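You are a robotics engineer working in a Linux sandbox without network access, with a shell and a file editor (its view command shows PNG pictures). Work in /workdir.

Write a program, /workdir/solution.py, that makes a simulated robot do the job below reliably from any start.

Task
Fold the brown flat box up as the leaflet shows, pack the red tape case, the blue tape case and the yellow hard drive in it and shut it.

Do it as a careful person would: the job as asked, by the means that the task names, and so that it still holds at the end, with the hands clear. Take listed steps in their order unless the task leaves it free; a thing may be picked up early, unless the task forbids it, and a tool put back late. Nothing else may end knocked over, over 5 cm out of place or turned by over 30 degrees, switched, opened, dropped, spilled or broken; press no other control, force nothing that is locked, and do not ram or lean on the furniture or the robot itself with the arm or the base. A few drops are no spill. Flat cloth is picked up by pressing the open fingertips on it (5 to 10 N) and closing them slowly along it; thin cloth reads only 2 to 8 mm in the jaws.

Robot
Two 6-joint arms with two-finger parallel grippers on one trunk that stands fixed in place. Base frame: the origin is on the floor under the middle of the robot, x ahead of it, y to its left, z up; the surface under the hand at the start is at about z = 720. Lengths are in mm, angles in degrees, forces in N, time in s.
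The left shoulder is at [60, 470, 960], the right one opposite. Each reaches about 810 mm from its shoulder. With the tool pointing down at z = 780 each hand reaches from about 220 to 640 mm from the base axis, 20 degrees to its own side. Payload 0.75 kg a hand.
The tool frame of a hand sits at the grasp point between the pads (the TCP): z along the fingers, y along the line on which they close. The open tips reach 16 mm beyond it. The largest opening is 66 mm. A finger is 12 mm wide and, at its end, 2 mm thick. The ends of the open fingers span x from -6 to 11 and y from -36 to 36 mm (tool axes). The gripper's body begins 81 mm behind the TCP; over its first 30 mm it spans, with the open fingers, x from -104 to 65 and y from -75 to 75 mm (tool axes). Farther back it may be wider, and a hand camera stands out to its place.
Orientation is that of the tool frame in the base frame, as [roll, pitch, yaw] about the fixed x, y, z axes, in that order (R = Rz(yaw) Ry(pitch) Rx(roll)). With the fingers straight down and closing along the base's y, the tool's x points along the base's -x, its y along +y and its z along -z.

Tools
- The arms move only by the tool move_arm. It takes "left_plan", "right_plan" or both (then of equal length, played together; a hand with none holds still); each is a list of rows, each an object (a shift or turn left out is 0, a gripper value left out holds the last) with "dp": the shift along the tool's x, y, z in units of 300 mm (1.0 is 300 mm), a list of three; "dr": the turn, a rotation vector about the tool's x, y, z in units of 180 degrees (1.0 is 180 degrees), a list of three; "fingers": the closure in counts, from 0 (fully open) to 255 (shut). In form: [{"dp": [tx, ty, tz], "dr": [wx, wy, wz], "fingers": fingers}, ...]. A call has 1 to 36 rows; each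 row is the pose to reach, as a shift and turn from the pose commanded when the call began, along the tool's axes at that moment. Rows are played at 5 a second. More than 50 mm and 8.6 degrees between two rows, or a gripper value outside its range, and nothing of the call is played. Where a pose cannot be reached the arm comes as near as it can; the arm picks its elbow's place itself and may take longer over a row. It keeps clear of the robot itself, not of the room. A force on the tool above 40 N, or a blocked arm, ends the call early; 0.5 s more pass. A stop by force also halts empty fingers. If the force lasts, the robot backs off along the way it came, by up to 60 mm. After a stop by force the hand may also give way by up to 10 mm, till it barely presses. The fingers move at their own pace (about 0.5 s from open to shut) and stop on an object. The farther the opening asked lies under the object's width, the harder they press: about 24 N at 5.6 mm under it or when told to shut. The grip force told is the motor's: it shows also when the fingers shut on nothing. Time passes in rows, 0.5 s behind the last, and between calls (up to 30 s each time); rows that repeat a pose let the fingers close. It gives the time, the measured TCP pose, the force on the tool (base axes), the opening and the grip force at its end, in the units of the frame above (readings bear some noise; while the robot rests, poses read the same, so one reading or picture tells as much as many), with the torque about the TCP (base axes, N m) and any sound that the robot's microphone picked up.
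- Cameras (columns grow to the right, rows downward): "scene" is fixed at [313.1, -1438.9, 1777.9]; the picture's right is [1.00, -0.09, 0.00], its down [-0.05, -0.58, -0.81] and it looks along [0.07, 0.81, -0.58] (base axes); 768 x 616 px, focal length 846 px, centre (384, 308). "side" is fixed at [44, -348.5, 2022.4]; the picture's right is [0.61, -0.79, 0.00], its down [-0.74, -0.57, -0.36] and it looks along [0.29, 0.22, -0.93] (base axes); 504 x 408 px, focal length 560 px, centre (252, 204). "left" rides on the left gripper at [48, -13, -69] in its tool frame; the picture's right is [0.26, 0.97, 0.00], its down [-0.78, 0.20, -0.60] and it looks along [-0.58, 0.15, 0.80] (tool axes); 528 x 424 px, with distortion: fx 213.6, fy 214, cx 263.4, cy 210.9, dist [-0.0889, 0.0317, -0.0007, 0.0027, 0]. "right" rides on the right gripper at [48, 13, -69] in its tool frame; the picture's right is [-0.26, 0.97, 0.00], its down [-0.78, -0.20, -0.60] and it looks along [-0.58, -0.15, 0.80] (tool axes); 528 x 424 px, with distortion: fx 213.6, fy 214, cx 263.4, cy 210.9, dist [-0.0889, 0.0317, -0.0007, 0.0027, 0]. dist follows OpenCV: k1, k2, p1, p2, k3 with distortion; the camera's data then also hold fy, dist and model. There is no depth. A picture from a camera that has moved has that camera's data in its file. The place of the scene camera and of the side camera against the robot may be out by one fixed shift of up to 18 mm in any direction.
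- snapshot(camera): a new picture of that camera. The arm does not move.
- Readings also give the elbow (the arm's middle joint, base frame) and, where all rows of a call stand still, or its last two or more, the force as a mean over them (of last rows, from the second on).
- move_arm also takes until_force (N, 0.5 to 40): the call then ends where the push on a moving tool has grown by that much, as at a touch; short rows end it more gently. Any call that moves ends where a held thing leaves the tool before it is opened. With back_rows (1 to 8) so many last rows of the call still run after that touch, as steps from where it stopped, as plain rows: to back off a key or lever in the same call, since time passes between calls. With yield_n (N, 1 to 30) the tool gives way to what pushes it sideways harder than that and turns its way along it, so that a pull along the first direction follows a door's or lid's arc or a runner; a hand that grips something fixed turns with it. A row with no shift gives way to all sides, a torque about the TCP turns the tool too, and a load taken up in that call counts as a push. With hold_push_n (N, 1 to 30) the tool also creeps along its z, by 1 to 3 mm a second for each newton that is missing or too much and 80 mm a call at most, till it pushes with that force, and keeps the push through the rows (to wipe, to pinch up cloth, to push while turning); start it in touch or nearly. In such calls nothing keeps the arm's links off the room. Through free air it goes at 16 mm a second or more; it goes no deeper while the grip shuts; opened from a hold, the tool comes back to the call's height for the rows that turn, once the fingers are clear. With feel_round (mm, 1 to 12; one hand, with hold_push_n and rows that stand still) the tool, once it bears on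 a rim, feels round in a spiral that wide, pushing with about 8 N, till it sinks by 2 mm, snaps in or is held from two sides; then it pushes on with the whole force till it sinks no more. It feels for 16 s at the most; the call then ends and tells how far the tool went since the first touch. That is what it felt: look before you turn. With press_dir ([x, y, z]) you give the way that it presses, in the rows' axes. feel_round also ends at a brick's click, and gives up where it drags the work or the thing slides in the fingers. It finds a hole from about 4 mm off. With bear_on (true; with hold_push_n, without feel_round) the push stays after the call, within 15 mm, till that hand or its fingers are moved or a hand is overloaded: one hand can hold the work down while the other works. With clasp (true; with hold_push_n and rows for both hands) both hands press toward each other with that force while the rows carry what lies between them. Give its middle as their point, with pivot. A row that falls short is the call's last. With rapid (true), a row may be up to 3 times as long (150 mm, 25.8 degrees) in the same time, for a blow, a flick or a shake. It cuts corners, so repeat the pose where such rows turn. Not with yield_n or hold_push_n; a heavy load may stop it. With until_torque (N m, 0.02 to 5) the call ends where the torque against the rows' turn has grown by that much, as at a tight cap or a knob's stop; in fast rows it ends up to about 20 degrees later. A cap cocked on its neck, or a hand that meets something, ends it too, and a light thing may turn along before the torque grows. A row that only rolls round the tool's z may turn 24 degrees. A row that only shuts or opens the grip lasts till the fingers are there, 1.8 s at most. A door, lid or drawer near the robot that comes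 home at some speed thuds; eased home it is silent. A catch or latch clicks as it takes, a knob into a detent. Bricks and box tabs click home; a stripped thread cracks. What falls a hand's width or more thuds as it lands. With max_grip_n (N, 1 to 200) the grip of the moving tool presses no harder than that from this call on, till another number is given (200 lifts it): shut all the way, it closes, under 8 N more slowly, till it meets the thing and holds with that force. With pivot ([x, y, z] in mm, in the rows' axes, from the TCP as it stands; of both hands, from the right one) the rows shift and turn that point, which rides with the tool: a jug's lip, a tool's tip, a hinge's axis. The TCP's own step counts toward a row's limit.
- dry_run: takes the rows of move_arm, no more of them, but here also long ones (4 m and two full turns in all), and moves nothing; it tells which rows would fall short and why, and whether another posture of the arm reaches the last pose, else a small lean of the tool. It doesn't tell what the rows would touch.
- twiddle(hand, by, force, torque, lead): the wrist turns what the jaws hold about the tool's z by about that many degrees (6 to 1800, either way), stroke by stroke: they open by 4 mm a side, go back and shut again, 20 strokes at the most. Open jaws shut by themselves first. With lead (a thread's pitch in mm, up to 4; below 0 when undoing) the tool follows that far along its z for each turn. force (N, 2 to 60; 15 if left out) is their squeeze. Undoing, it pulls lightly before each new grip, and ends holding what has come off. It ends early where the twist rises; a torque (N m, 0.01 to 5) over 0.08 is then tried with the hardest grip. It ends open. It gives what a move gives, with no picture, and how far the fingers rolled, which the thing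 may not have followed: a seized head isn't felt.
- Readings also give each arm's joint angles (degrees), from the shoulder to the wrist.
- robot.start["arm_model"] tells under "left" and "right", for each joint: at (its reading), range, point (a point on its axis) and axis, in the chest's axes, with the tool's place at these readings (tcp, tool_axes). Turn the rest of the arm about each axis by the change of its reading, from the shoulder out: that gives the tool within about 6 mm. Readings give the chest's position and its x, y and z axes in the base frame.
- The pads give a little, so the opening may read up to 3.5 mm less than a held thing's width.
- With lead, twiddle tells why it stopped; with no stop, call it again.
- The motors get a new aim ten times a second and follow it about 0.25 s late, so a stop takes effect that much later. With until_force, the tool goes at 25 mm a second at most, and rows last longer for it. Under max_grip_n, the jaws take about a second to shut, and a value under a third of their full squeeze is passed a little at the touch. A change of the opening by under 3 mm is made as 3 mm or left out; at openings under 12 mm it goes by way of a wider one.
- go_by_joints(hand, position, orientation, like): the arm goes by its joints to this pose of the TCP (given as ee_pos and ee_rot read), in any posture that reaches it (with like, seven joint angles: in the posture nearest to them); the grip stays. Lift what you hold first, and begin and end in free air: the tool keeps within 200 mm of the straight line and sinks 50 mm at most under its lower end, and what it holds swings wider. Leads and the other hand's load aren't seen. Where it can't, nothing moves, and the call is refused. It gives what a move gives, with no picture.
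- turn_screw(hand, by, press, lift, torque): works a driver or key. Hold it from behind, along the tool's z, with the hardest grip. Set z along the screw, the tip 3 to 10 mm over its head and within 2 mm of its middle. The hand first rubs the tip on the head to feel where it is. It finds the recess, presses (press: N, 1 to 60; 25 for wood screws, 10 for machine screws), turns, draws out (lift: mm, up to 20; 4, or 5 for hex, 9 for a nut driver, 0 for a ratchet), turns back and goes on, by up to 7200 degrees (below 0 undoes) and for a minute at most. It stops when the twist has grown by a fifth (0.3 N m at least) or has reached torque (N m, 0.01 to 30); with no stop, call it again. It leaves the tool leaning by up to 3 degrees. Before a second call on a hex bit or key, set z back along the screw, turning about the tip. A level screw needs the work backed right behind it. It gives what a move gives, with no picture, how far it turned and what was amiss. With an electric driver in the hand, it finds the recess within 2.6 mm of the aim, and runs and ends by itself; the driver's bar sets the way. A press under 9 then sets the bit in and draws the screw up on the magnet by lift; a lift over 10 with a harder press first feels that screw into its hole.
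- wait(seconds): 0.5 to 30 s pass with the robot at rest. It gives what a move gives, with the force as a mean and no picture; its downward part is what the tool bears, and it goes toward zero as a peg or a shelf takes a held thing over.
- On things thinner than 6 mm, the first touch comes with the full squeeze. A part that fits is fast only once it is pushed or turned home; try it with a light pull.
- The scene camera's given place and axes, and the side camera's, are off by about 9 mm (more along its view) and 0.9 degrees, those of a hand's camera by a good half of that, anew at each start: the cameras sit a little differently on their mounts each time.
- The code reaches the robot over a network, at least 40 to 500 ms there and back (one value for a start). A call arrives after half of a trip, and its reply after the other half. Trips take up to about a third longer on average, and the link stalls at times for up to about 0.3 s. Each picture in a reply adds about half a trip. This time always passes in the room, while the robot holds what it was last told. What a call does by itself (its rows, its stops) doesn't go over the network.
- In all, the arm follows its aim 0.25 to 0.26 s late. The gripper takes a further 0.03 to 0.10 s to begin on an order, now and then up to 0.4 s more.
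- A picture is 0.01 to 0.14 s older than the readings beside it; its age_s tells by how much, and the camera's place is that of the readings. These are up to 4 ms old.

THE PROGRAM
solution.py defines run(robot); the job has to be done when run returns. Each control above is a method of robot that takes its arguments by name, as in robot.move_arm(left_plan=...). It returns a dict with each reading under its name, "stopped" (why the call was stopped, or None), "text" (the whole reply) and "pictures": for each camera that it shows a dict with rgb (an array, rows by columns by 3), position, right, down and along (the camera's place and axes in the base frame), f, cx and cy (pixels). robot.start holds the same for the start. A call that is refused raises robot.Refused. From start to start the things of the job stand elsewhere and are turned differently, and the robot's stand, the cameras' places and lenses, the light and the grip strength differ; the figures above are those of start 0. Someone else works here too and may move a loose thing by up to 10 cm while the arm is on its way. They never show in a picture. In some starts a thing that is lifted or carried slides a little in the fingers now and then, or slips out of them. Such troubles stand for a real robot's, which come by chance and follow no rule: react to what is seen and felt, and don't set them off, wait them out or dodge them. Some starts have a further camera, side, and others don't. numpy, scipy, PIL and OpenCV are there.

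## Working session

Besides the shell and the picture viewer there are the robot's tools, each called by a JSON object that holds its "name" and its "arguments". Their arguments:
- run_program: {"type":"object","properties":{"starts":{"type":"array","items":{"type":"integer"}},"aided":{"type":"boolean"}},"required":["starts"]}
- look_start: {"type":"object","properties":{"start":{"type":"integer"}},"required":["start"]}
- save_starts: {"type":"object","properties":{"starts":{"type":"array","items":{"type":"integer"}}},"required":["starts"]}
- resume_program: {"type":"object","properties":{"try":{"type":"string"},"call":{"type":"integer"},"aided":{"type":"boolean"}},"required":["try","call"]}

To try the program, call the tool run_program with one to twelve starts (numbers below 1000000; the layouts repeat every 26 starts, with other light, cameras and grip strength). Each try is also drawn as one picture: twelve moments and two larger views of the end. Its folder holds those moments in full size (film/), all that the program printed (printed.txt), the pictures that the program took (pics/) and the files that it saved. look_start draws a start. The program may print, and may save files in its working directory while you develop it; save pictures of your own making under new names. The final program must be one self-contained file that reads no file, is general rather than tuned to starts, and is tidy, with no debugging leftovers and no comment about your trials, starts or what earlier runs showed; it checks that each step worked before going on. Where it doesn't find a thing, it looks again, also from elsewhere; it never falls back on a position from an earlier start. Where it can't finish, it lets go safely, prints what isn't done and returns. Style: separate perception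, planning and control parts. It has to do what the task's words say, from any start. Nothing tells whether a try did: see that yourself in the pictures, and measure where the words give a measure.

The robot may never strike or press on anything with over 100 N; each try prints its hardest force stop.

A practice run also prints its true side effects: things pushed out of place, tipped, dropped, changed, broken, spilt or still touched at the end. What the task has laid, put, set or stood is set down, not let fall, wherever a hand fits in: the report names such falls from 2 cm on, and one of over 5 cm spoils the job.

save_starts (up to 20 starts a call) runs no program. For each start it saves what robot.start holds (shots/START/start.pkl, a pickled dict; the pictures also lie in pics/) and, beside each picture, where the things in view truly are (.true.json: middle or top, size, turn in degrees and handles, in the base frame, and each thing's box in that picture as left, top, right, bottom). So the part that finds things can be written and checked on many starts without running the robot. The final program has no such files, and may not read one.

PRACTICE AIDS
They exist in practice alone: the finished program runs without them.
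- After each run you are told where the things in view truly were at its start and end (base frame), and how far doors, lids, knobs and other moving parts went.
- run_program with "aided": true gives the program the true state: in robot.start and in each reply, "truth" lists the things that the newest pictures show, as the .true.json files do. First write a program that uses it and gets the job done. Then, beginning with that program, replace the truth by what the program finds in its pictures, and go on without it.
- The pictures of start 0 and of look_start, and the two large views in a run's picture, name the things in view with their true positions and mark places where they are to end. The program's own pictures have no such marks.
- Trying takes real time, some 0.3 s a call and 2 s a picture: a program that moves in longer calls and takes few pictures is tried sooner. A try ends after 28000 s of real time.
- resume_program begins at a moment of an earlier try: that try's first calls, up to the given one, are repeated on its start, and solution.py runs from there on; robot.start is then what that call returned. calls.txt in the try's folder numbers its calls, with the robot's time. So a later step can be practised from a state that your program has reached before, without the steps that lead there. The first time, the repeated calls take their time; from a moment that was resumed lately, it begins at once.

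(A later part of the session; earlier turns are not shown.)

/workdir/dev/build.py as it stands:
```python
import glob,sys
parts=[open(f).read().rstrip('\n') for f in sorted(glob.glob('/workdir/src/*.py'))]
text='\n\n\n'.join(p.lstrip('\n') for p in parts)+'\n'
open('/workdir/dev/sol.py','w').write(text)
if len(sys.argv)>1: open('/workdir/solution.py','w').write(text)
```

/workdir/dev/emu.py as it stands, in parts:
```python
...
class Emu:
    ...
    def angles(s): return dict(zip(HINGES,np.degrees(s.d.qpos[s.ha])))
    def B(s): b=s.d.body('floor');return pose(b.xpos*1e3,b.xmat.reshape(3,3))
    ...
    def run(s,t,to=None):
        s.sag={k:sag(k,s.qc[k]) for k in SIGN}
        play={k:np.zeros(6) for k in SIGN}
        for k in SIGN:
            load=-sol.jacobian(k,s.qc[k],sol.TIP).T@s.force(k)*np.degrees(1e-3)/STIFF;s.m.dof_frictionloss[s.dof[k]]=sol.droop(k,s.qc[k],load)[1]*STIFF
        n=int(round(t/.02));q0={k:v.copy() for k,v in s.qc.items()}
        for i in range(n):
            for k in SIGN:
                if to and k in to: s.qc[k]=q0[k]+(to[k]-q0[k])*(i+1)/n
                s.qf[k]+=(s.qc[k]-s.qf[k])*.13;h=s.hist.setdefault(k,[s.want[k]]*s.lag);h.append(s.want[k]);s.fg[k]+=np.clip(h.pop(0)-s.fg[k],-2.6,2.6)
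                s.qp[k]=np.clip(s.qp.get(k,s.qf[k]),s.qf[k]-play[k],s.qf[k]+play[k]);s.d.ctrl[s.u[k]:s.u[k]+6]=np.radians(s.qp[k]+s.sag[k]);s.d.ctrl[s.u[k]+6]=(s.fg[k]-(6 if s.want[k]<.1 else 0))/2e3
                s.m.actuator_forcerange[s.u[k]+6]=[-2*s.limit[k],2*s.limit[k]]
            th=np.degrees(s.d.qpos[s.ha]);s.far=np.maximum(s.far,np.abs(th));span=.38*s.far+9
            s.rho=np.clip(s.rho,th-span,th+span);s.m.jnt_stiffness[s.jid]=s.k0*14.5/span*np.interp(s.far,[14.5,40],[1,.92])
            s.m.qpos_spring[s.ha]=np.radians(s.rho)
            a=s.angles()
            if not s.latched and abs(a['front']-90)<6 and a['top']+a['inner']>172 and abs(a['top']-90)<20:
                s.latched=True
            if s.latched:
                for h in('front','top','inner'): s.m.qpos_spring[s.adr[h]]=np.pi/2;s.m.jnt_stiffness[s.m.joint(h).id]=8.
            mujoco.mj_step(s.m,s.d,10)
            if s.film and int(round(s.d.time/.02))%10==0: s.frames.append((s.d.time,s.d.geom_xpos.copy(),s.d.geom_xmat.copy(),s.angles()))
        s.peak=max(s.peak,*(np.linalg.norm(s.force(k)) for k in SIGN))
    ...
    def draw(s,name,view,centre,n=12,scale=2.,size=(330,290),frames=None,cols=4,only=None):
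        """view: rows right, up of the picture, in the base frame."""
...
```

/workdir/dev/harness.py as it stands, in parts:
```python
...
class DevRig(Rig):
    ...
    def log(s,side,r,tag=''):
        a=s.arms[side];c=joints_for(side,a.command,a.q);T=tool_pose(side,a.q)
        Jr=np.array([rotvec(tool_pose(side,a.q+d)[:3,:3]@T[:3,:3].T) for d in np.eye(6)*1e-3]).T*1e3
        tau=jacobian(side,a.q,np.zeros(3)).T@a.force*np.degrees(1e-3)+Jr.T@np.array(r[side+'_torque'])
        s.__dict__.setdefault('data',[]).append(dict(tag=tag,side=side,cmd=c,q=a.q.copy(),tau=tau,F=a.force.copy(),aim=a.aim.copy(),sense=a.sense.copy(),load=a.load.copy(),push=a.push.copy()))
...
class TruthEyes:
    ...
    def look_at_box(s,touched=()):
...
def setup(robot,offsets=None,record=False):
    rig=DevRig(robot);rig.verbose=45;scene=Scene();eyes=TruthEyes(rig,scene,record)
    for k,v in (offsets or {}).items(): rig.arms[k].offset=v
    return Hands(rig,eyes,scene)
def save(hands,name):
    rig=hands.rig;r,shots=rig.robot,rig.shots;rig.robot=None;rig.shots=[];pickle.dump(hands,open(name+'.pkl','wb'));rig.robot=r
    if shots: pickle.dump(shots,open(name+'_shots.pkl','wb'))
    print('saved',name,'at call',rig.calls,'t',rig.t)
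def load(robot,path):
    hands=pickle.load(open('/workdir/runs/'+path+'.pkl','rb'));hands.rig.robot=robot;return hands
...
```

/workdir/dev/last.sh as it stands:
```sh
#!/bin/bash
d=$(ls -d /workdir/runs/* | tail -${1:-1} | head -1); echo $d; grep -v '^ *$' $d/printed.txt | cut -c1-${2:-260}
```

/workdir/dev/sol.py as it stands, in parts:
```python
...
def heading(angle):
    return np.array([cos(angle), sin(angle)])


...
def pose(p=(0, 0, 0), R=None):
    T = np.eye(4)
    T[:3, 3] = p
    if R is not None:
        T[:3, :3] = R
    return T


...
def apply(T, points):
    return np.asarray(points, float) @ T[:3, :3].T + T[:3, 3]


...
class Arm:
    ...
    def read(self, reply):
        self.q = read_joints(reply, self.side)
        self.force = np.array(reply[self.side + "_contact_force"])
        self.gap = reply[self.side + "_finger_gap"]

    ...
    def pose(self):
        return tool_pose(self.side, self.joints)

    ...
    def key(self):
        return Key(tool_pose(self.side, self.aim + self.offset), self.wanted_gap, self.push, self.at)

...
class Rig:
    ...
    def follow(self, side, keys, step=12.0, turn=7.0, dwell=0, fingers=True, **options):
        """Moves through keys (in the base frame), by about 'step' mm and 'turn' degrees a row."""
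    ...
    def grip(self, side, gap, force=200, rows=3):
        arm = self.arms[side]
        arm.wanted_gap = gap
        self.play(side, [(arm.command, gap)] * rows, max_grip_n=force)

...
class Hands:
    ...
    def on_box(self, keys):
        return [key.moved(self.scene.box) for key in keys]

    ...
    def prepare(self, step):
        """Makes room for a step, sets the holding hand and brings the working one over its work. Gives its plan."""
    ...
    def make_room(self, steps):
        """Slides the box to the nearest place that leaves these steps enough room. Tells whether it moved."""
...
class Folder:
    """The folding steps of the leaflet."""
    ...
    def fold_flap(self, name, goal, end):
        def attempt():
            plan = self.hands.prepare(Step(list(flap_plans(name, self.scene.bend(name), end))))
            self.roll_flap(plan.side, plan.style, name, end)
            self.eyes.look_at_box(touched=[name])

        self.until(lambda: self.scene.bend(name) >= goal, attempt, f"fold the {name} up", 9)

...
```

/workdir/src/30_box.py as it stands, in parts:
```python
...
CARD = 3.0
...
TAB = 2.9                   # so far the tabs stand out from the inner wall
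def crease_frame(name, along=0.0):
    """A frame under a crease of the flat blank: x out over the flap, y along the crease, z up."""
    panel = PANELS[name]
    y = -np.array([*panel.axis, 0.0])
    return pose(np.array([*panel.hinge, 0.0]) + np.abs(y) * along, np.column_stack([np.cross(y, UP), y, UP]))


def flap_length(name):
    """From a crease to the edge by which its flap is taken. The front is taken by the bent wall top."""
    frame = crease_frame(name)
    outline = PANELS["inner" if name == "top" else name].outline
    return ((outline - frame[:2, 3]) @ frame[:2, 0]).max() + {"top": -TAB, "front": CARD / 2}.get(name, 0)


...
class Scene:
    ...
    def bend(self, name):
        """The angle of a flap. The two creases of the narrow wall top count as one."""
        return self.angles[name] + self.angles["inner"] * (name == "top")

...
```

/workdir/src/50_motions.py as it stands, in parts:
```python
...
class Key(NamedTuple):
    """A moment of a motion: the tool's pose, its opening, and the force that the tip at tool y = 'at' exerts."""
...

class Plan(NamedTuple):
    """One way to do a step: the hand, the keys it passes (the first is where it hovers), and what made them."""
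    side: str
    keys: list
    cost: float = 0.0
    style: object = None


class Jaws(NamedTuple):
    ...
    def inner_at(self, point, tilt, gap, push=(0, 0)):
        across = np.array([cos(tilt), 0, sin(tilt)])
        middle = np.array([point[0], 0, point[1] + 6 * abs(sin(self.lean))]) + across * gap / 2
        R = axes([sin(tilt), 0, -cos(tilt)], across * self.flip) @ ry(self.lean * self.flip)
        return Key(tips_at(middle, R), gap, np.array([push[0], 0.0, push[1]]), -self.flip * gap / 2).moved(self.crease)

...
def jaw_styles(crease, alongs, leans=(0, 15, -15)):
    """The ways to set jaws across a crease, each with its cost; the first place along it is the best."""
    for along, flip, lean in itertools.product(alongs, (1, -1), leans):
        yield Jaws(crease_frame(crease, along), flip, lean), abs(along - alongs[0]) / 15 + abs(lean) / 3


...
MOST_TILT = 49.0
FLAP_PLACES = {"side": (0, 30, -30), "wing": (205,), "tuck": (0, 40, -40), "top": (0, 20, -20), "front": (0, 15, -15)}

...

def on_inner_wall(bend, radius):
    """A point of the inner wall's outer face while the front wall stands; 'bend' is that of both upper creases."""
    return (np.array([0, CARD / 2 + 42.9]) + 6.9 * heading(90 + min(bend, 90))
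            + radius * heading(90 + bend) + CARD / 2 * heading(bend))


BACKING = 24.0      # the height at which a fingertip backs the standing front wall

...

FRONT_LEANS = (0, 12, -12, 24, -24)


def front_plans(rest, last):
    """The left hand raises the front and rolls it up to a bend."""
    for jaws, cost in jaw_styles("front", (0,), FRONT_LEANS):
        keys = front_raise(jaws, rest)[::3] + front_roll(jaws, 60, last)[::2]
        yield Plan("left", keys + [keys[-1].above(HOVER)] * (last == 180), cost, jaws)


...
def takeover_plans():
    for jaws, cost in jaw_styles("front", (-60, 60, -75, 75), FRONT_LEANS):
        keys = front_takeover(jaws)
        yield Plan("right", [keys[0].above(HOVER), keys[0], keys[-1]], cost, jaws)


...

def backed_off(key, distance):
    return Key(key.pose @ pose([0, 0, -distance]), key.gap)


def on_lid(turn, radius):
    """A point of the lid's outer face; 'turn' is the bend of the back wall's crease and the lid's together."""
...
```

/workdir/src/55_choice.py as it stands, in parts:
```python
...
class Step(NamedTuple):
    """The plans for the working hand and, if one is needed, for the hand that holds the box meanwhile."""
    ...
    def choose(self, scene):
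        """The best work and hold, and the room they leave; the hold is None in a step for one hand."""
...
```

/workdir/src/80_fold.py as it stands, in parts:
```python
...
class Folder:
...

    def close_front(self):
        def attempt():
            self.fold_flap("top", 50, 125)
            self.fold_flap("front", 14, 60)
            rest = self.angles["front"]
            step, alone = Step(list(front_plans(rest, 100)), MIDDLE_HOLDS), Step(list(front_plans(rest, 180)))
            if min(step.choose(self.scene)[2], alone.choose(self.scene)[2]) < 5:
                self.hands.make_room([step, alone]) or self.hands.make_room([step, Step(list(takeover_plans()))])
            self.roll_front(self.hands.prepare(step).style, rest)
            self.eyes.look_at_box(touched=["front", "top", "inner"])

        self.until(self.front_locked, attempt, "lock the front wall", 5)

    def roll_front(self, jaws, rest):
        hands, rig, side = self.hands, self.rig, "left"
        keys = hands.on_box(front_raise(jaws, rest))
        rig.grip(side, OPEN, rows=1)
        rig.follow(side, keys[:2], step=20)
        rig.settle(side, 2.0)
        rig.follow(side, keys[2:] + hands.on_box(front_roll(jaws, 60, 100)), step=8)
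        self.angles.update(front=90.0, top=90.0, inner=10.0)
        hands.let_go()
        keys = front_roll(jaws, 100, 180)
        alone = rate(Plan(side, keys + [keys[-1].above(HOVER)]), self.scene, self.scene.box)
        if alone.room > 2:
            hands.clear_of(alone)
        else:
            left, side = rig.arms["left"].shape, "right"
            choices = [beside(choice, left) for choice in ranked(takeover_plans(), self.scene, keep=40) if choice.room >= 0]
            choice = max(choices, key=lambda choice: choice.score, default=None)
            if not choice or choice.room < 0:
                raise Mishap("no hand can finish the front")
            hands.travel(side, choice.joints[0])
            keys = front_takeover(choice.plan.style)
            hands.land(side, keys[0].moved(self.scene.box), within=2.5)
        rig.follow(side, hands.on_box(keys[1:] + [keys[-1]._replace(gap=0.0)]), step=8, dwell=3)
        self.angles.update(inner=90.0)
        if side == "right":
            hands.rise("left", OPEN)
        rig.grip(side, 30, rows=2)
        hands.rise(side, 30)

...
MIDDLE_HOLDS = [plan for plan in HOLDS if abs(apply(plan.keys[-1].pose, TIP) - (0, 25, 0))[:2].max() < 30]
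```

{"name": "resume_program", "arguments": {"try": "007_start17", "call": 34, "aided": true}}

```text
start 17: the program ran to its end; ended at 406 s after 291 calls; force stops 0; side effects: none; picture: runs/032_start17/film.png
truly, at the start (base frame, mm): brown flat box middle [400.0, -77.0, 721.0], turned -178.0 degrees; red tape case middle [481.0, 347.0, 740.0], turned 28.0 degrees; brown flat box inside top [400.0, -79.0, 723.0], turned -178.0 degrees; blue tape case middle [521.0, 272.0, 740.0], turned 28.0 degrees; yellow hard drive middle [561.0, 197.0, 740.0], turned 28.0 degrees; brown flat box right side middle [277.0, -81.0, 721.0], turned to 0.0 degrees (shut 90.0, open 0.0); brown flat box right front ear middle [274.0, 19.0, 721.0], turned to -0.0 degrees (shut 90.0, open 0.0); brown flat box right back ear middle [280.0, -178.0, 721.0], turned to 0.0 degrees (shut 90.0, open 0.0); brown flat box front wall middle [397.0, 21.0, 721.0], turned to -0.0 degrees (shut 90.0, open 0.0); brown flat box wall top middle [397.0, 46.0, 721.0], turned to -0.0 degrees (shut 90.0, open 0.0); brown flat box back wall middle [403.0, -176.0, 721.0], turned to -0.0 degrees (shut 90.0, open 0.0); brown flat box inner wall middle [396.0, 70.0, 721.0], turned to 0.0 degrees (shut 90.0, open 0.0); brown flat box right lid wing middle [293.0, -275.0, 721.0], turned to 0.0 degrees (shut 90.0, open 0.0); brown flat box lid middle [406.0, -269.0, 721.0], turned to 0.0 degrees (shut 90.0, open 0.0); brown flat box left side middle [523.0, -74.0, 721.0], turned to 0.0 degrees (shut 90.0, open 0.0); small work board middle [521.0, 272.0, 726.0], turned 28.0 degrees
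truly, at the end (base frame, mm): brown flat box middle [383.0, -75.0, 721.0], turned -160.0 degrees; red tape case middle [481.0, 347.0, 740.0], turned 28.0 degrees; brown flat box inside top [384.0, -77.0, 723.0], turned -160.0 degrees; blue tape case middle [521.0, 272.0, 740.0], turned 28.0 degrees; yellow hard drive middle [561.0, 197.0, 740.0], turned 28.0 degrees; brown flat box left front ear middle [431.0, 29.0, 748.0], turned to 74.0 degrees (shut 90.0, open 0.0); brown flat box front wall middle [349.0, 17.0, 722.0], turned to 0.1 degrees (shut 90.0, open 0.0); brown flat box right side middle [287.0, -110.0, 743.0], turned to 88.4 degrees (shut 90.0, open 0.0); brown flat box wall top middle [341.0, 41.0, 722.0], turned to -0.0 degrees (shut 90.0, open 0.0); brown flat box right back ear middle [337.0, -176.0, 744.0], turned to 76.9 degrees (shut 90.0, open 0.0); brown flat box left side middle [483.0, -38.0, 743.0], turned to 77.5 degrees (shut 90.0, open 0.0); brown flat box right front ear middle [284.0, -26.0, 744.0], turned to 75.2 degrees (shut 90.0, open 0.0); brown flat box inner wall middle [332.0, 64.0, 722.0], turned to -0.0 degrees (shut 90.0, open 0.0); brown flat box back wall middle [417.0, -167.0, 721.0], turned to 0.0 degrees (shut 90.0, open 0.0); brown flat box left back ear middle [489.0, -121.0, 747.0], turned to 73.9 degrees (shut 90.0, open 0.0); brown flat box lid middle [449.0, -255.0, 721.0], turned to -0.0 degrees (shut 90.0, open 0.0)
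truly, parts that move: brown flat box right side turns from 90 (shut) to 0 (open) degrees: 0 at the start, 0 to 159.5 on the way, 88.4 at the end; brown flat box right front ear turns from 90 (shut) to 0 (open) degrees: -0 at the start, -74.9 to 134.7 on the way, 75.2 at the end; brown flat box right back ear turns from 90 (shut) to 0 (open) degrees: 0 at the start, -74.8 to 137.4 on the way, 76.9 at the end; brown flat box front wall turns from 90 (shut) to 0 (open) degrees: -0 at the start, -0 to 0.5 on the way, 0.1 at the end; brown flat box wall top turns from 90 (shut) to 0 (open) degrees: -0 at the start, -0 to -0 on the way, -0 at the end; brown flat box back wall turns from 90 (shut) to 0 (open) degrees: -0 at the start, -0 to 0.5 on the way, 0 at the end; brown flat box inner wall turns from 90 (shut) to 0 (open) degrees: 0 at the start, 0 to 0 on the way, -0 at the end; brown flat box right lid wing turns from 90 (shut) to 0 (open) degrees: 0 at the start, 0 to 0.1 on the way, 0.1 at the end
```

```bash
/workdir/dev/last.sh 1 150
```

```text
/workdir/runs/032_start17
54 look box [392, -76] -177.0 rs=6
88 look box [402, -74] -178.0 rs=25
104 look box [403, -72] -178.0 rs=45
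120 look box [401, -71] -177.0 rs=94 rfe=-42 rbe=-42
== right side 145.5 83.18227458000183
154 look box [389, -71] 172.0 ls=5
173 look box [390, -72] 172.0 ls=26
189 look box [389, -73] 171.0 ls=48
207 look box [388, -76] 172.0 ls=96 lfe=-45 lbe=-45
== left side 254.2 169.81759810447693
saved sides at call 207 t 254.2
214 r4 tip [-99 1 31] miss [-0 1 -2] F [-1 -1 1] gap 25 | box [388, -76] 172.0 
215 r2 tip [-99 2 22] miss [0 2 -3] F [1 2 2] gap 25 | box [388, -76] 172.0 
216 r3 tip [-100 2 22] miss [-0 2 -4] F [1 2 6] gap 2 | box [387, -75] 172.0 
217 r4 tip [-101 2 23] miss [2 1 -3] F [6 5 1] gap 2 | box [405, -74] -179.0 
218 r2 tip [-100 2 23] miss [1 1 -3] F [7 6 2] gap 25 | box [405, -74] -179.0 
231 l4 tip [1 -45 12] miss [1 0 -2] F [3 -4 2] gap 0 | box [405, -74] -179.0 
232 l4 tip [1 -44 6] miss [2 1 -0] F [-3 2 19] gap 0 | box [405, -74] -179.0 
239 r4 tip [131 104 26] miss [0 -1 2] F [-2 -2 1] gap 25 | box [405, -74] -179.0 
240 r36 tip [73 34 9] miss [-0 -1 0] F [1 5 2] gap 25 | box [405, -73] -179.0 rs=89 rbe=137
241 r8 tip [73 34 9] miss [-1 -1 0] F [1 5 0] gap 25 | box [405, -73] -179.0 
246 look box [405, -73] -179.0 rbe=77
253 r4 tip [-132 105 20] miss [0 1 -2] F [0 -0 2] gap 25 | box [405, -73] -179.0 
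254 r36 tip [-74 36 11] miss [0 1 -1] F [5 5 1] gap 25 | box [405, -73] -179.0 ls=92 lbe=132
255 r9 tip [-74 36 11] miss [0 1 -1] F [5 4 1] gap 25 | box [405, -73] -179.0 
260 look box [405, -73] -179.0 ls=88 lbe=74
269 r4 tip [2 0 11] miss [2 0 -2] F [3 2 2] gap 0 | box [405, -74] -179.0 
270 r4 tip [0 -2 5] miss [-0 -2 -1] F [-4 -4 21] gap 0 | box [405, -74] -179.0 
277 l4 tip [131 -104 21] miss [1 0 -0] F [3 -2 2] gap 24 | box [405, -74] -179.0 
278 l36 tip [73 -37 13] miss [-1 -1 -2] F [3 -6 3] gap 24 | box [405, -74] -179.0 rfe=134
279 l8 tip [72 -37 13] miss [-1 -1 -2] F [2 -5 1] gap 24 | box [405, -74] -179.0 
284 look box [405, -74] -179.0 rfe=75
293 r4 tip [102 0 34] miss [0 0 0] F [-1 -0 2] gap 25 | box [405, -74] -179.0 
294 r2 tip [103 1 24] miss [1 1 -1] F [1 1 2] gap 25 | box [405, -74] -179.0 
295 r3 tip [101 0 24] miss [0 0 -2] F [-1 -0 9] gap 2 | box [404, -74] -179.0 
296 r8 tip [101 1 25] miss [0 -1 -0] F [-4 -3 -2] gap 2 | box [384, -74] -160.0 
297 r2 tip [101 1 25] miss [0 -0 -0] F [-4 -3 -1] gap 25 | box [383, -75] -160.0 
309 r4 tip [0 2 12] miss [0 2 -1] F [3 3 2] gap 0 | box [383, -75] -160.0 
310 r4 tip [-1 1 5] miss [-1 1 -1] F [-6 -2 19] gap 0 | box [383, -75] -160.0 
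317 l4 tip [-130 -104 22] miss [1 -0 -2] F [4 -5 2] gap 24 | box [383, -75] -160.0 
318 l36 tip [-74 -37 14] miss [1 -1 -2] F [4 -7 3] gap 24 | box [383, -75] -160.0 ls=79 lfe=132
319 l9 tip [-75 -36 14] miss [0 -1 -2] F [5 -6 2] gap 24 | box [383, -75] -160.0 
324 look box [383, -75] -160.0 lfe=74
406.3 296.8730525970459
saved ears at call 325 t 406.3
```

```bash
cd /workdir; cat > solution.py <<'E'
import sys; sys.path.insert(0,'/workdir/dev')
from harness import *
@guard
def run(robot):
    hands=load(robot,'032_start17/ears');rig=hands.rig;F=Folder(hands);S=hands.scene
    rig.verbose=45
    F.fold_flap("top", 50, 125);save(hands,'top')
    F.fold_flap("front", 14, 60);save(hands,'front0')
E
tail -2 runs/032_start17/calls.txt | cut -c1-100
```

```text
324 403.9 s snapshot
325 406.3 s move_arm
```

{"name": "resume_program", "arguments": {"try": "032_start17", "call": 325, "aided": true}}

```text
start 17: the program ran to its end; ended at 802 s after 358 calls; force stops 2, the hardest at 44 N; side effects: none; picture: runs/033_start17/film.png
truly, at the start (base frame, mm): brown flat box middle [400.0, -77.0, 721.0], turned -178.0 degrees; red tape case middle [481.0, 347.0, 740.0], turned 28.0 degrees; brown flat box inside top [400.0, -79.0, 723.0], turned -178.0 degrees; blue tape case middle [521.0, 272.0, 740.0], turned 28.0 degrees; yellow hard drive middle [561.0, 197.0, 740.0], turned 28.0 degrees; brown flat box right side middle [277.0, -81.0, 721.0], turned to 0.0 degrees (shut 90.0, open 0.0); brown flat box right front ear middle [274.0, 19.0, 721.0], turned to -0.0 degrees (shut 90.0, open 0.0); brown flat box right back ear middle [280.0, -178.0, 721.0], turned to 0.0 degrees (shut 90.0, open 0.0); brown flat box front wall middle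 [397.0, 21.0, 721.0], turned to -0.0 degrees (shut 90.0, open 0.0); brown flat box wall top middle [397.0, 46.0, 721.0], turned to -0.0 degrees (shut 90.0, open 0.0); brown flat box back wall middle [403.0, -176.0, 721.0], turned to -0.0 degrees (shut 90.0, open 0.0); brown flat box inner wall middle [396.0, 70.0, 721.0], turned to 0.0 degrees (shut 90.0, open 0.0); brown flat box right lid wing middle [293.0, -275.0, 721.0], turned to 0.0 degrees (shut 90.0, open 0.0); brown flat box lid middle [406.0, -269.0, 721.0], turned to 0.0 degrees (shut 90.0, open 0.0); brown flat box left side middle [523.0, -74.0, 721.0], turned to 0.0 degrees (shut 90.0, open 0.0); small work board middle [521.0, 272.0, 726.0], turned 28.0 degrees
truly, at the end (base frame, mm): brown flat box middle [319.0, 100.0, 722.0], turned -148.0 degrees; red tape case middle [481.0, 347.0, 740.0], turned 28.0 degrees; brown flat box inside top [320.0, 98.0, 723.0], turned -148.0 degrees; blue tape case middle [521.0, 272.0, 740.0], turned 28.0 degrees; yellow hard drive middle [561.0, 197.0, 740.0], turned 28.0 degrees; brown flat box front wall middle [267.0, 183.0, 722.0], turned to -1.2 degrees (shut 90.0, open 0.0); brown flat box wall top middle [254.0, 204.0, 722.0], turned to 16.2 degrees (shut 90.0, open 0.0); brown flat box inner wall middle [242.0, 224.0, 729.0], turned to -0.0 degrees (shut 90.0, open 0.0); brown flat box left front ear middle [344.0, 211.0, 748.0], turned to 72.4 degrees (shut 90.0, open 0.0); brown flat box right front ear middle [211.0, 128.0, 744.0], turned to 73.8 degrees (shut 90.0, open 0.0); brown flat box right side middle [232.0, 46.0, 744.0], turned to 88.4 degrees (shut 90.0, open 0.0); brown flat box left side middle [409.0, 155.0, 743.0], turned to 78.5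 degrees (shut 90.0, open 0.0); brown flat box right back ear middle [294.0, -9.0, 744.0], turned to 75.4 degrees (shut 90.0, open 0.0); brown flat box left back ear middle [432.0, 75.0, 747.0], turned to 72.4 degrees (shut 90.0, open 0.0); brown flat box back wall middle [370.0, 16.0, 722.0], turned to 0.1 degrees (shut 90.0, open 0.0); small work board middle [521.0, 272.0, 726.0], turned 28.0 degrees
truly, parts that move: brown flat box right side turns from 90 (shut) to 0 (open) degrees: 0 at the start, 0 to 159.5 on the way, 88.4 at the end; brown flat box right front ear turns from 90 (shut) to 0 (open) degrees: -0 at the start, -74.9 to 134.7 on the way, 73.8 at the end; brown flat box right back ear turns from 90 (shut) to 0 (open) degrees: 0 at the start, -74.8 to 137.4 on the way, 75.4 at the end; brown flat box front wall turns from 90 (shut) to 0 (open) degrees: -0 at the start, -2.9 to 0.5 on the way, -1.2 at the end; brown flat box wall top turns from 90 (shut) to 0 (open) degrees: -0 at the start, -0 to 100 on the way, 16.2 at the end; brown flat box back wall turns from 90 (shut) to 0 (open) degrees: -0 at the start, -0.3 to 0.5 on the way, 0.1 at the end; brown flat box inner wall turns from 90 (shut) to 0 (open) degrees: 0 at the start, -0.9 to 13.1 on the way, -0 at the end; brown flat box right lid wing turns from 90 (shut) to 0 (open) degrees: 0 at the start, 0 to 0.1 on the way, 0.1 at the end
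```

```bash
/workdir/dev/last.sh 1 150
```

```text
/workdir/runs/033_start17
333 r4 tip [22 -141 9] miss [2 0 -2] F [4 3 0] gap 62 | box [383, -75] -160.0 
334 r1 tip [19 -141 10] miss [-1 -0 -1] F [-3 -3 -3] gap 62 | box [383, -75] -160.0 
335 r1 tip [21 -140 10] miss [1 1 -1] F [-1 -1 -4] gap 62 | box [383, -75] -160.0 
336 r1 tip [19 -140 11] miss [-1 1 0] F [-0 -1 -2] gap 62 | box [383, -75] -160.0 
337 r4 tip [18 -141 3] miss [-2 0 0] F [-2 -3 21] gap 62 | box [383, -75] -160.0 
338 r1 tip [18 -139 3] miss [-2 1 0] F [-1 -2 19] gap 57 | box [383, -74] -160.0 
339 r4 tip [18 -138 9] miss [-1 1 0] F [-8 -7 15] gap 57 | box [383, -74] -160.0 to=8 in=7
340 r9 tip [18 -128 23] miss [-0 2 -0] F [-4 -4 17] gap 50 | box [382, -75] -159.0 to=44 in=13
341 r5 tip [18 -141 20] miss [1 1 0] F [5 4 18] gap 65 | box [382, -77] -159.0 to=17 in=-1
346 look box [382, -76] -159.0 
352 r4 tip [1 -138 11] miss [1 0 -2] F [3 2 2] gap 66 | box [382, -76] -159.0 
353 r1 tip [-0 -139 10] miss [-0 -1 -2] F [4 4 0] gap 66 | box [382, -76] -159.0 
354 r1 tip [-1 -140 10] miss [-1 -1 -2] F [-5 -6 -2] gap 66 | box [382, -76] -159.0 
355 r1 tip [2 -137 12] miss [2 1 -0] F [-6 -6 -2] gap 66 | box [382, -76] -159.0 
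356 r4 tip [3 -137 4] miss [3 1 -0] F [3 3 20] gap 66 | box [382, -75] -159.0 
357 r13 tip [2 -122 23] miss [2 1 -1] F [-1 1 22] gap 49 | box [382, -76] -159.0 to=68 in=12
358 r7 tip [1 -134 21] miss [1 0 1] F [2 2 16] gap 65 | box [382, -76] -159.0 to=32 in=-0
363 look box [383, -76] -159.0 
369 r4 tip [2 -132 8] miss [2 2 -4] F [4 5 3] gap 66 | box [383, -76] -159.0 
370 r1 tip [1 -135 9] miss [1 -1 -3] F [-3 -3 -2] gap 66 | box [383, -76] -159.0 
371 r1 tip [2 -134 12] miss [2 -1 0] F [-1 -0 -2] gap 66 | box [383, -76] -159.0 
372 r1 tip [-1 -133 14] miss [-1 0 2] F [-3 -3 -2] gap 66 | box [383, -76] -159.0 
373 r4 tip [-1 -133 4] miss [-1 1 0] F [-5 -5 23] gap 66 | box [383, -76] -159.0 
374 r12 tip [-1 -112 20] miss [-1 5 -3] F [-2 2 19] gap 42 | box [383, -76] -159.0 to=90 in=10
375 r6 tip [-3 -128 20] miss [1 2 0] F [5 5 18] gap 65 | box [381, -79] -159.0 to=44 in=1
380 look box [381, -78] -159.0 
386 r4 tip [2 -126 10] miss [2 1 -2] F [3 4 2] gap 66 | box [381, -78] -159.0 
387 r1 tip [-0 -129 11] miss [-0 -1 -1] F [1 -1 -3] gap 66 | box [381, -78] -159.0 
388 r1 tip [-1 -128 13] miss [-1 -0 1] F [-2 -2 -3] gap 66 | box [381, -78] -159.0 
389 r4 tip [-1 -127 4] miss [-1 0 0] F [-3 -4 21] gap 66 | box [381, -78] -159.0 
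390 r12 tip [-2 -106 19] miss [-2 5 -2] F [-4 -1 19] gap 40 | box [381, -78] -159.0 to=100 in=9
391 r6 tip [-3 -121 20] miss [-0 2 0] F [4 4 17] gap 65 | box [380, -80] -159.0 to=44 in=0
396 look box [380, -79] -159.0 
402 r4 tip [2 -126 9] miss [2 2 -3] F [4 3 2] gap 66 | box [380, -79] -159.0 
403 r1 tip [0 -128 9] miss [0 -0 -3] F [-0 -0 -2] gap 66 | box [380, -79] -159.0 
404 r1 tip [-0 -129 12] miss [-0 -1 0] F [-2 -1 -3] gap 66 | box [380, -79] -159.0 
405 r4 tip [0 -129 4] miss [0 -1 0] F [-3 -2 19] gap 65 | box [380, -79] -159.0 
406 r12 tip [1 -110 19] miss [1 1 -3] F [-4 -3 19] gap 39 | box [380, -79] -159.0 to=99 in=6
407 r6 tip [-0 -126 21] miss [1 1 1] F [5 4 19] gap 65 | box [379, -80] -159.0 to=53 in=1
412 look box [379, -80] -159.0 
saved top at call 412 t 500.7
419 r4 tip [15 -96 11] miss [0 -1 2] F [4 2 5] gap 62 | box [379, -80] -159.0 to=35
420 r1 tip [16 -96 10] miss [-0 -2 0] F [0 0 5] gap 62 | box [380, -79] -159.0 to=32
421 r1 tip [16 -94 10] miss [-0 -0 0] F [5 4 3] gap 62 | box [380, -79] -159.0 
422 r4 tip [16 -96 4] miss [-3 -4 2] F [-4 -4 16] gap 62 | box [381, -77] -160.0 fr=-3 to=3
423 r1 tip [15 -128 3] miss [2 -9 1] F [-2 -5 16] gap 0 | box [385, -104] -161.0 
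the front: the finger missed the edge
424 r12 tip [15 -99 4] miss [-7 9 1] F [5 12 19] gap 65 | box [374, -52] -161.0 
429 look box [367, -45] -160.0 to=18
435 r4 tip [3 -93 9] miss [3 1 -3] F [4 5 2] gap 62 | box [367, -44] -160.0 
436 r1 tip [0 -96 10] miss [-0 -1 -1] F [-2 -2 -1] gap 62 | box [367, -44] -160.0 
437 r1 tip [1 -96 13] miss [0 -1 2] F [1 0 -2] gap 62 | box [367, -44] -160.0 
438 r1 tip [-0 -95 12] miss [-1 -0 1] F [-5 -6 -2] gap 62 | box [367, -44] -160.0 
439 r4 tip [-1 -96 5] miss [-1 -1 2] F [-2 -1 19] gap 62 | box [367, -44] -160.0 to=3
440 r1 tip [5 -123 4] miss [6 -9 1] F [3 -2 16] gap 0 | box [373, -63] -160.0 
the front: the finger missed the edge
441 r12 tip [4 -96 5] miss [-8 9 2] F [4 13 19] gap 65 | box [363, -13] -163.0 
446 look box [356, -5] -161.0 to=17
453 l4 tip [-105 -0 34] miss [1 -0 -1] F [-1 1 1] gap 24 | box [356, -5] -161.0 
454 l2 tip [-104 -2 23] miss [3 -2 -4] F [2 -3 1] gap 24 | box [356, -5] -161.0 
455 l3 tip [-107 -2 22] miss [2 -2 -5] F [2 -2 1] gap 2 | box [354, -6] -161.0 
456 l4 tip [-107 -2 22] miss [2 -1 -5] F [-3 5 3] gap 2 | box [374, -25] -152.0 fr=0
457 l2 tip [-107 -2 22] miss [2 -2 -5] F [-1 3 -1] gap 25 | box [374, -25] -152.0 
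469 r4 tip [17 -93 9] miss [2 1 -3] F [5 5 2] gap 62 | box [374, -25] -152.0 
470 r1 tip [16 -95 9] miss [1 -1 -2] F [5 4 3] gap 62 | box [373, -24] -152.0 
471 r1 tip [15 -95 9] miss [1 -1 -2] F [-6 -4 -2] gap 62 | box [373, -23] -152.0 
472 r1 tip [17 -91 9] miss [2 2 -2] F [1 1 -3] gap 62 | box [373, -23] -152.0 
473 r4 tip [15 -94 5] miss [-0 -1 2] F [1 1 24] gap 61 | box [373, -23] -152.0 to=2
474 r1 tip [15 -121 5] miss [3 -8 2] F [-2 -6 17] gap 0 | box [379, -43] -152.0 
the front: the finger missed the edge
475 r12 tip [15 -94 5] miss [-8 12 2] F [5 14 20] gap 65 | box [362, 2] -155.0 
480 look box [353, 10] -154.0 to=17
487 l4 tip [-105 -34 32] miss [1 1 -1] F [-1 3 2] gap 25 | box [353, 10] -154.0 
488 l2 tip [-105 -35 23] miss [1 0 -2] F [-1 2 0] gap 25 | box [353, 10] -154.0 
489 l3 tip [-107 -35 22] miss [1 1 -3] F [-2 3 7] gap 2 | box [351, 9] -154.0 
490 l4 tip [-107 -35 23] miss [2 1 -2] F [2 -5 1] gap 2 | box [370, -11] -144.0 
491 l2 tip [-107 -35 23] miss [2 1 -2] F [2 -7 2] gap 25 | box [370, -11] -144.0 
503 r4 tip [17 -95 9] miss [1 -1 -2] F [5 4 3] gap 62 | box [370, -11] -144.0 
504 r1 tip [15 -94 9] miss [-0 0 -2] F [-1 -2 -3] gap 62 | box [370, -11] -144.0 
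505 r1 tip [15 -95 10] miss [-1 -0 -1] F [-6 -5 -3] gap 62 | box [370, -11] -144.0 
506 r4 tip [15 -96 5] miss [-1 -1 2] F [0 2 19] gap 62 | box [370, -11] -144.0 to=2
507 r1 tip [19 -123 4] miss [5 -10 1] F [2 -3 15] gap 0 | box [381, -27] -144.0 
the front: the finger missed the edge
508 r12 tip [19 -95 6] miss [-6 12 2] F [6 11 20] gap 65 | box [358, 16] -147.0 
513 look box [349, 24] -146.0 to=16
520 l4 tip [-104 -0 32] miss [2 -0 -1] F [-0 2 1] gap 25 | box [349, 24] -146.0 
521 l2 tip [-104 -1 23] miss [2 -1 -2] F [-1 0 2] gap 25 | box [349, 24] -146.0 
522 l3 tip [-107 -1 22] miss [2 -1 -3] F [-0 1 1] gap 2 | box [347, 22] -146.0 
523 l4 tip [-107 -1 23] miss [-1 -3 -2] F [2 -9 1] gap 2 | box [348, -14] -145.0 
524 l2 tip [-107 -1 23] miss [-1 -3 -2] F [1 -3 0] gap 25 | box [348, -15] -145.0 
536 r4 tip [-13 -94 8] miss [2 1 -3] F [6 4 4] gap 62 | box [348, -14] -146.0 
537 r1 tip [-16 -95 10] miss [-2 -1 -1] F [-4 -2 -2] gap 62 | box [348, -13] -146.0 
538 r1 tip [-14 -95 11] miss [-0 -1 0] F [-6 -5 -2] gap 62 | box [348, -13] -146.0 
539 r4 tip [-14 -97 6] miss [0 -3 3] F [-1 -0 17] gap 62 | box [348, -13] -146.0 to=2
540 r1 tip [-14 -123 4] miss [5 -12 1] F [1 -3 16] gap 0 | box [354, -31] -146.0 
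the front: the finger missed the edge
541 r12 tip [-14 -95 5] miss [-7 12 2] F [5 13 19] gap 65 | box [334, 14] -148.0 
546 look box [324, 23] -146.0 to=16
553 l4 tip [-105 -1 32] miss [1 -1 -1] F [-1 3 2] gap 25 | box [324, 23] -146.0 
554 l2 tip [-105 -2 22] miss [2 -2 -3] F [-1 -0 2] gap 25 | box [324, 23] -146.0 
555 l3 tip [-107 -2 22] miss [2 -1 -3] F [1 -5 3] gap 2 | box [322, 21] -146.0 
556 l4 tip [-107 -2 22] miss [-1 -2 -3] F [2 -9 0] gap 2 | box [344, -16] -146.0 
557 l2 tip [-107 -2 21] miss [-1 -2 -4] F [1 -2 1] gap 25 | box [344, -17] -146.0 
569 r4 tip [-14 -96 11] miss [1 -2 -0] F [2 2 1] gap 62 | box [344, -17] -146.0 
570 r1 tip [-14 -94 9] miss [1 1 -2] F [4 4 2] gap 62 | box [344, -17] -146.0 
571 r1 tip [-15 -94 9] miss [-0 1 -2] F [-0 -1 -2] gap 62 | box [344, -17] -146.0 
572 r1 tip [-15 -96 10] miss [0 -1 -1] F [1 1 -2] gap 62 | box [344, -17] -146.0 
573 r4 tip [-15 -97 5] miss [-1 -2 2] F [-6 -3 21] gap 62 | box [345, -16] -146.0 to=2
574 r1 tip [-16 -126 5] miss [5 -11 2] F [-2 -6 16] gap 0 | box [350, -36] -146.0 
the front: the finger missed the edge
575 r12 tip [-16 -96 5] miss [-7 13 2] F [6 11 19] gap 64 | box [330, 11] -147.0 fr=-2
580 look box [320, 20] -146.0 to=16
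587 l4 tip [-105 0 32] miss [1 0 -1] F [-1 3 1] gap 25 | box [320, 20] -146.0 
588 l2 tip [-104 0 24] miss [2 0 -1] F [-1 2 1] gap 25 | box [320, 20] -146.0 
589 l3 tip [-107 -0 23] miss [2 -0 -2] F [1 -3 4] gap 2 | box [319, 18] -146.0 
590 l4 tip [-107 -0 23] miss [-0 -2 -2] F [1 -9 1] gap 2 | box [339, -19] -146.0 
591 l2 tip [-107 -0 23] miss [-0 -2 -2] F [2 -4 1] gap 25 | box [340, -19] -146.0 
603 r4 tip [-13 -94 9] miss [2 1 -2] F [4 4 2] gap 62 | box [340, -19] -146.0 
604 r1 tip [-14 -95 9] miss [1 -1 -2] F [0 -1 -2] gap 62 | box [339, -18] -146.0 
605 r1 tip [-14 -94 9] miss [1 -1 -2] F [0 -1 -3] gap 62 | box [339, -18] -146.0 
606 r1 tip [-15 -93 11] miss [0 1 -0] F [-0 -0 -2] gap 62 | box [339, -18] -146.0 
607 r4 tip [-16 -95 5] miss [-2 -1 2] F [-4 -3 20] gap 62 | box [339, -18] -146.0 to=2
608 r1 tip [-17 -124 5] miss [3 -10 2] F [-1 -5 16] gap 0 | box [347, -38] -145.0 
the front: the finger missed the edge
609 r12 tip [-17 -95 5] miss [-7 13 2] F [6 12 20] gap 64 | box [325, 7] -147.0 
614 look box [316, 15] -145.0 to=16
621 l4 tip [-104 -0 31] miss [2 -0 -2] F [-0 2 2] gap 25 | box [316, 15] -145.0 
622 l2 tip [-104 1 24] miss [2 1 -1] F [0 2 2] gap 25 | box [316, 15] -145.0 
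623 l3 tip [-107 1 24] miss [2 0 -2] F [-1 2 4] gap 2 | box [314, 13] -145.0 
624 l4 tip [-107 0 23] miss [0 -2 -2] F [3 -10 3] gap 2 | box [353, -4] -146.0 
625 l2 tip [-108 0 22] miss [-1 -1 -3] F [3 -9 2] gap 25 | box [354, -4] -146.0 
637 r4 tip [-0 -98 11] miss [-0 -3 -0] F [0 -0 2] gap 62 | box [354, -4] -146.0 
638 r1 tip [1 -94 10] miss [1 1 -1] F [-5 -6 -2] gap 62 | box [354, -4] -146.0 
639 r1 tip [2 -95 10] miss [2 0 -1] F [-5 -3 -2] gap 62 | box [354, -4] -146.0 
640 r1 tip [-0 -95 10] miss [-0 -0 -1] F [-6 -4 -3] gap 62 | box [354, -4] -146.0 
641 r4 tip [-0 -96 5] miss [-0 -1 2] F [-1 1 19] gap 62 | box [354, -4] -146.0 to=2
TEXT 642 stopped in row 1 (right hand): the force on the tool passed its limit at 40 N (the readings are from after the stop); the commanded pose is n
642 r1 tip [-1 -124 5] miss [3 -8 2] F [0 -1 4] gap 0 | box [360, -25] -147.0 
the front: the right arm was stopped: stopped in row 1 (right hand): the force on the tool passed its limit at 40 N (the readings are from after the s
643 r13 tip [-1 -94 5] miss [-2 6 2] F [5 9 10] gap 65 | box [331, 23] -149.0 
648 look box [327, 28] -148.0 to=16
655 l4 tip [-104 -0 31] miss [2 -0 -2] F [-1 0 1] gap 25 | box [327, 28] -148.0 
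656 l1 tip [-106 -0 33] miss [-0 -0 -0] F [-1 2 -2] gap 25 | box [327, 28] -148.0 
657 l2 tip [-107 0 23] miss [-1 0 -2] F [2 -5 2] gap 25 | box [327, 28] -148.0 
658 l3 tip [-106 1 22] miss [-2 1 -3] F [1 -7 1] gap 2 | box [328, 29] -148.0 
659 l8 tip [-106 0 26] miss [1 2 1] F [-1 6 -2] gap 2 | box [327, 86] -148.0 tilt1 fr=-0
660 l2 tip [-107 0 27] miss [-0 1 2] F [-1 4 -2] gap 25 | box [326, 86] -148.0 
672 l4 tip [2 -95 9] miss [2 -0 -0] F [1 -1 0] gap 62 | box [326, 86] -148.0 
673 l1 tip [0 -93 8] miss [0 2 -2] F [-0 1 1] gap 62 | box [326, 86] -148.0 
674 l1 tip [-1 -96 8] miss [-1 -1 -2] F [0 2 -4] gap 62 | box [326, 86] -148.0 
675 l1 tip [-1 -96 9] miss [-1 -1 -0] F [-1 1 -2] gap 62 | box [326, 86] -148.0 
676 l4 tip [1 -94 4] miss [1 0 3] F [-1 3 23] gap 61 | box [326, 86] -148.0 to=2
TEXT 677 stopped in row 1 (left hand): the force on the tool passed its limit at 44 N (the readings are from after the stop); the commanded pose is no
677 l1 tip [1 -102 3] miss [1 -8 2] F [1 -3 10] gap 45 | box [326, 86] -148.0 
the front: the left arm was stopped: stopped in row 1 (left hand): the force on the tool passed its limit at 44 N (the readings are from after the sto
678 l6 tip [0 -94 4] miss [0 3 2] F [-0 7 5] gap 65 | box [318, 100] -148.0 
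683 look box [319, 100] -148.0 to=16
Traceback (most recent call last):
  File "/workdir/dev/harness.py", line 71, in run
    try: main(robot)
         ~~~~^^^^^^^
  File "solution.py", line 8, in run
    F.fold_flap("front", 14, 60);save(hands,'front0')
    ~~~~~~~~~~~^^^^^^^^^^^^^^^^^
  File "/workdir/dev/sol.py", line 1214, in fold_flap
    self.until(lambda: self.scene.bend(name) >= goal, attempt, f"fold the {name} up", 9)
    ~~~~~~~~~~^^^^^^^^^^^^^^^^^^^^^^^^^^^^^^^^^^^^^^^^^^^^^^^^^^^^^^^^^^^^^^^^^^^^^^^^^^
  File "/workdir/dev/sol.py", line 1204, in until
    raise Stuck(f"could not {what}")
sol.Stuck: could not fold the front up
```

```bash
cd /workdir
python3 - <<'E'
p='/workdir/dev/emu.py';s=open(p).read()
s=s.replace("s.rho=np.clip(s.rho,th-span,th+span);","s.rho=np.clip(s.rho,th-np.maximum(.38*th+9,14.5),th+np.maximum(-.38*th+9,14.5));")
open(p,'w').write(s)
p='/workdir/src/50_motions.py';s=open(p).read()
s=s.replace('''BACKING = 24.0 ''','''def front_lift(jaws, top):
    """Jaws that hold the raised inner wall draw the front wall up from the table."""
    keys = []
    for angle in np.linspace(0, 60, 7):
        slope = max(top, 42) + angle * 0.8
        middle = np.array([0, CARD / 2]) + 42.9 * heading(angle) + 25 * heading(slope)
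        keys.append(jaws.inner_at(middle - 15 * heading(slope - 90), slope - 90, 30.0, min(angle, 8) * heading(angle + 90)))
    return keys


def front_lift_plans(top):
    for jaws, cost in jaw_styles("front", (0, 20, -20), FRONT_LEANS):
        keys = front_lift(jaws, top)
        yield Plan("left", [backed_off(keys[0], 60), keys[0], keys[3], keys[-1], backed_off(keys[3], 50)], cost, jaws)


BACKING = 24.0 ''')
s=s.replace('''FRONT_LEANS = (0, 12, -12, 24, -24)


def front_plans''','''def front_plans''').replace('''def on_inner_wall(''','''FRONT_LEANS = (0, 12, -12, 24, -24)


def on_inner_wall(''')
s=s.replace('''def backed_off(key, distance):
    return Key(key.pose @ pose([0, 0, -distance]), key.gap)


''','').replace('''class Plan(NamedTuple):''','''def backed_off(key, distance):
    return Key(key.pose @ pose([0, 0, -distance]), key.gap)


class Plan(NamedTuple):''')
s=s.replace(', "front": (0, 15, -15)}','}')
open(p,'w').write(s)
p='/workdir/src/30_box.py';s=open(p).read()
s=s.replace('''    """From a crease to the edge by which its flap is taken. The front is taken by the bent wall top."""''','''    """From a crease to the free edge of its flap. The wall top is taken together with the inner wall."""''').replace('''+ {"top": -TAB, "front": CARD / 2}.get(name, 0)''','''- TAB * (name == "top")''')
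open(p,'w').write(s)
p='/workdir/src/80_fold.py';s=open(p).read()
a=s.index('    def close_front(self):');b=s.index('    def roll_front(')
s=s[:a]+'''    def close_front(self):
        def attempt():
            self.fold_flap("top", 40, 110)
            rest = max(self.angles["front"], 27)
            steps = [Step(list(front_plans(rest, 100)), MIDDLE_HOLDS)]
            if self.angles["front"] < 16:
                steps.append(Step(list(front_lift_plans(self.scene.bend("top"))), MIDDLE_HOLDS))
            alone, takeover = Step(list(front_plans(rest, 180))), Step(list(takeover_plans()))
            if min(step.choose(self.scene)[2] for step in [*steps, alone]) < 5:
                self.hands.make_room([*steps, alone]) or self.hands.make_room([*steps, takeover])
            self.until(lambda: self.angles["front"] >= 16, self.lift_front, "lift the front wall", 3)
            rest = self.angles["front"]
            self.roll_front(self.hands.prepare(Step(list(front_plans(rest, 100)), MIDDLE_HOLDS)).style, rest)
            self.eyes.look_at_box(touched=["front", "top", "inner"])

        self.until(self.front_locked, attempt, "lock the front wall", 5)

    def lift_front(self):
        top = self.scene.bend("top")
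        jaws = self.hands.prepare(Step(list(front_lift_plans(top)), MIDDLE_HOLDS)).style
        keys = self.hands.on_box(front_lift(jaws, top))
        self.rig.grip("left", keys[0].gap, rows=1)
        self.rig.follow("left", [backed_off(keys[0], 60), keys[0]], step=15)
        self.rig.grip("left", 0)
        self.rig.follow("left", keys[1:] + keys[-1:] * 5 + [keys[4], backed_off(keys[3], 0)], step=8, fingers=False)
        self.rig.grip("left", 34, rows=2)
        self.rig.follow("left", [backed_off(keys[3], 50)], step=20, fingers=False)
        self.angles["front"] = 28.0
        self.eyes.look_at_box(touched=["front", "top"])

'''+s[b:]
open(p,'w').write(s)
E
python3 dev/build.py; cd dev; cat > f3.py <<'E'
from harness import *
from emu import Emu
import io,contextlib
def trial(place=(380,-40,180),sides=(88,78),top=44,front=0,mu=.9,kc=1.5,err=(0,0,0),film=None,verbose=0):
    A=dict(sideR=sides[0],sideL=sides[1],fearR=74,fearL=74,bearR=74,bearL=74,top=top,front=front)
    robot=Emu(place,mu=mu,kc=kc,angles=A);robot.film=True;hands=setup(robot);F=Folder(hands);hands.rig.verbose=verbose
    look=hands.eyes.look_at_box
    def noisy(touched=()): look(touched);hands.scene.box=hands.scene.box@pose([0,err[0],err[1]]);hands.scene.angles['top']+=err[2]
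    hands.eyes.look_at_box=noisy;log=[]
    def until(done,attempt,what,tries):
        if not done(): attempt();a=robot.angles();log.append('%.0f/%.0f/%.0f'%(a['front'],a['top'],a['inner']))
    F.until=until
    with contextlib.redirect_stdout(sys.stdout if verbose else io.StringIO()) as o:
        noisy()
        try: F.close_front();tag=''
        except Mishap as e: tag='!'+str(e)[:30]
    C=robot.B()@crease_frame('front')
    if film: robot.draw(film,[C[:3,0],[0,0,1]],apply(C,[0,0,50]),n=24,cols=6,size=(250,220),scale=1.6,only=('floor','top','front','inner','fearL'),frames=[f for f in robot.frames if f[0]>film_from])
    return '%s %s%s F%2.0f'%(' '.join(log),'OK' if robot.latched else '--',tag,robot.peak)
def job(kw): return trial(**kw)
def table(rows,variants=(dict(),dict(mu=.7),dict(err=(2,1,3)),dict(err=(-2,-1,-3)))):
    import multiprocessing as mp
    with mp.Pool(2) as pool:
        for row in rows: print(row,' | '.join(pool.map(job,[{**kw,**row} for kw in variants],1)),flush=True)
if __name__=='__main__': table([dict(top=t) for t in (44,53)]+[dict(place=(380,-200,180))])
E
time python3 f3.py
```

```text
{'top': 44} 23/44/-0 72/44/80 -- F42 | 23/44/-0 65/45/76 -- F40 | 26/44/-0 68/47/75 -- F38 | 22/44/-0 72/44/79 -- F43
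{'top': 53} 23/53/-0 89/90/90 OK F47 | 23/53/-0 69/42/81 -- F38 | 24/53/-0 --!the left arm was stopped: forc F42 | 22/53/-0 89/90/90 OK F36
{'place': (380, -200, 180)} 27/44/-0 --!no hand can finish the front F33 | 27/44/-0 --!the left arm was stopped: forc F43 | 29/44/-0 --!no hand can finish the front F33 | 24/44/-0 --!no hand can finish the front F34
real	1m21.083s
user	2m36.173s
sys	0m0.245s
```

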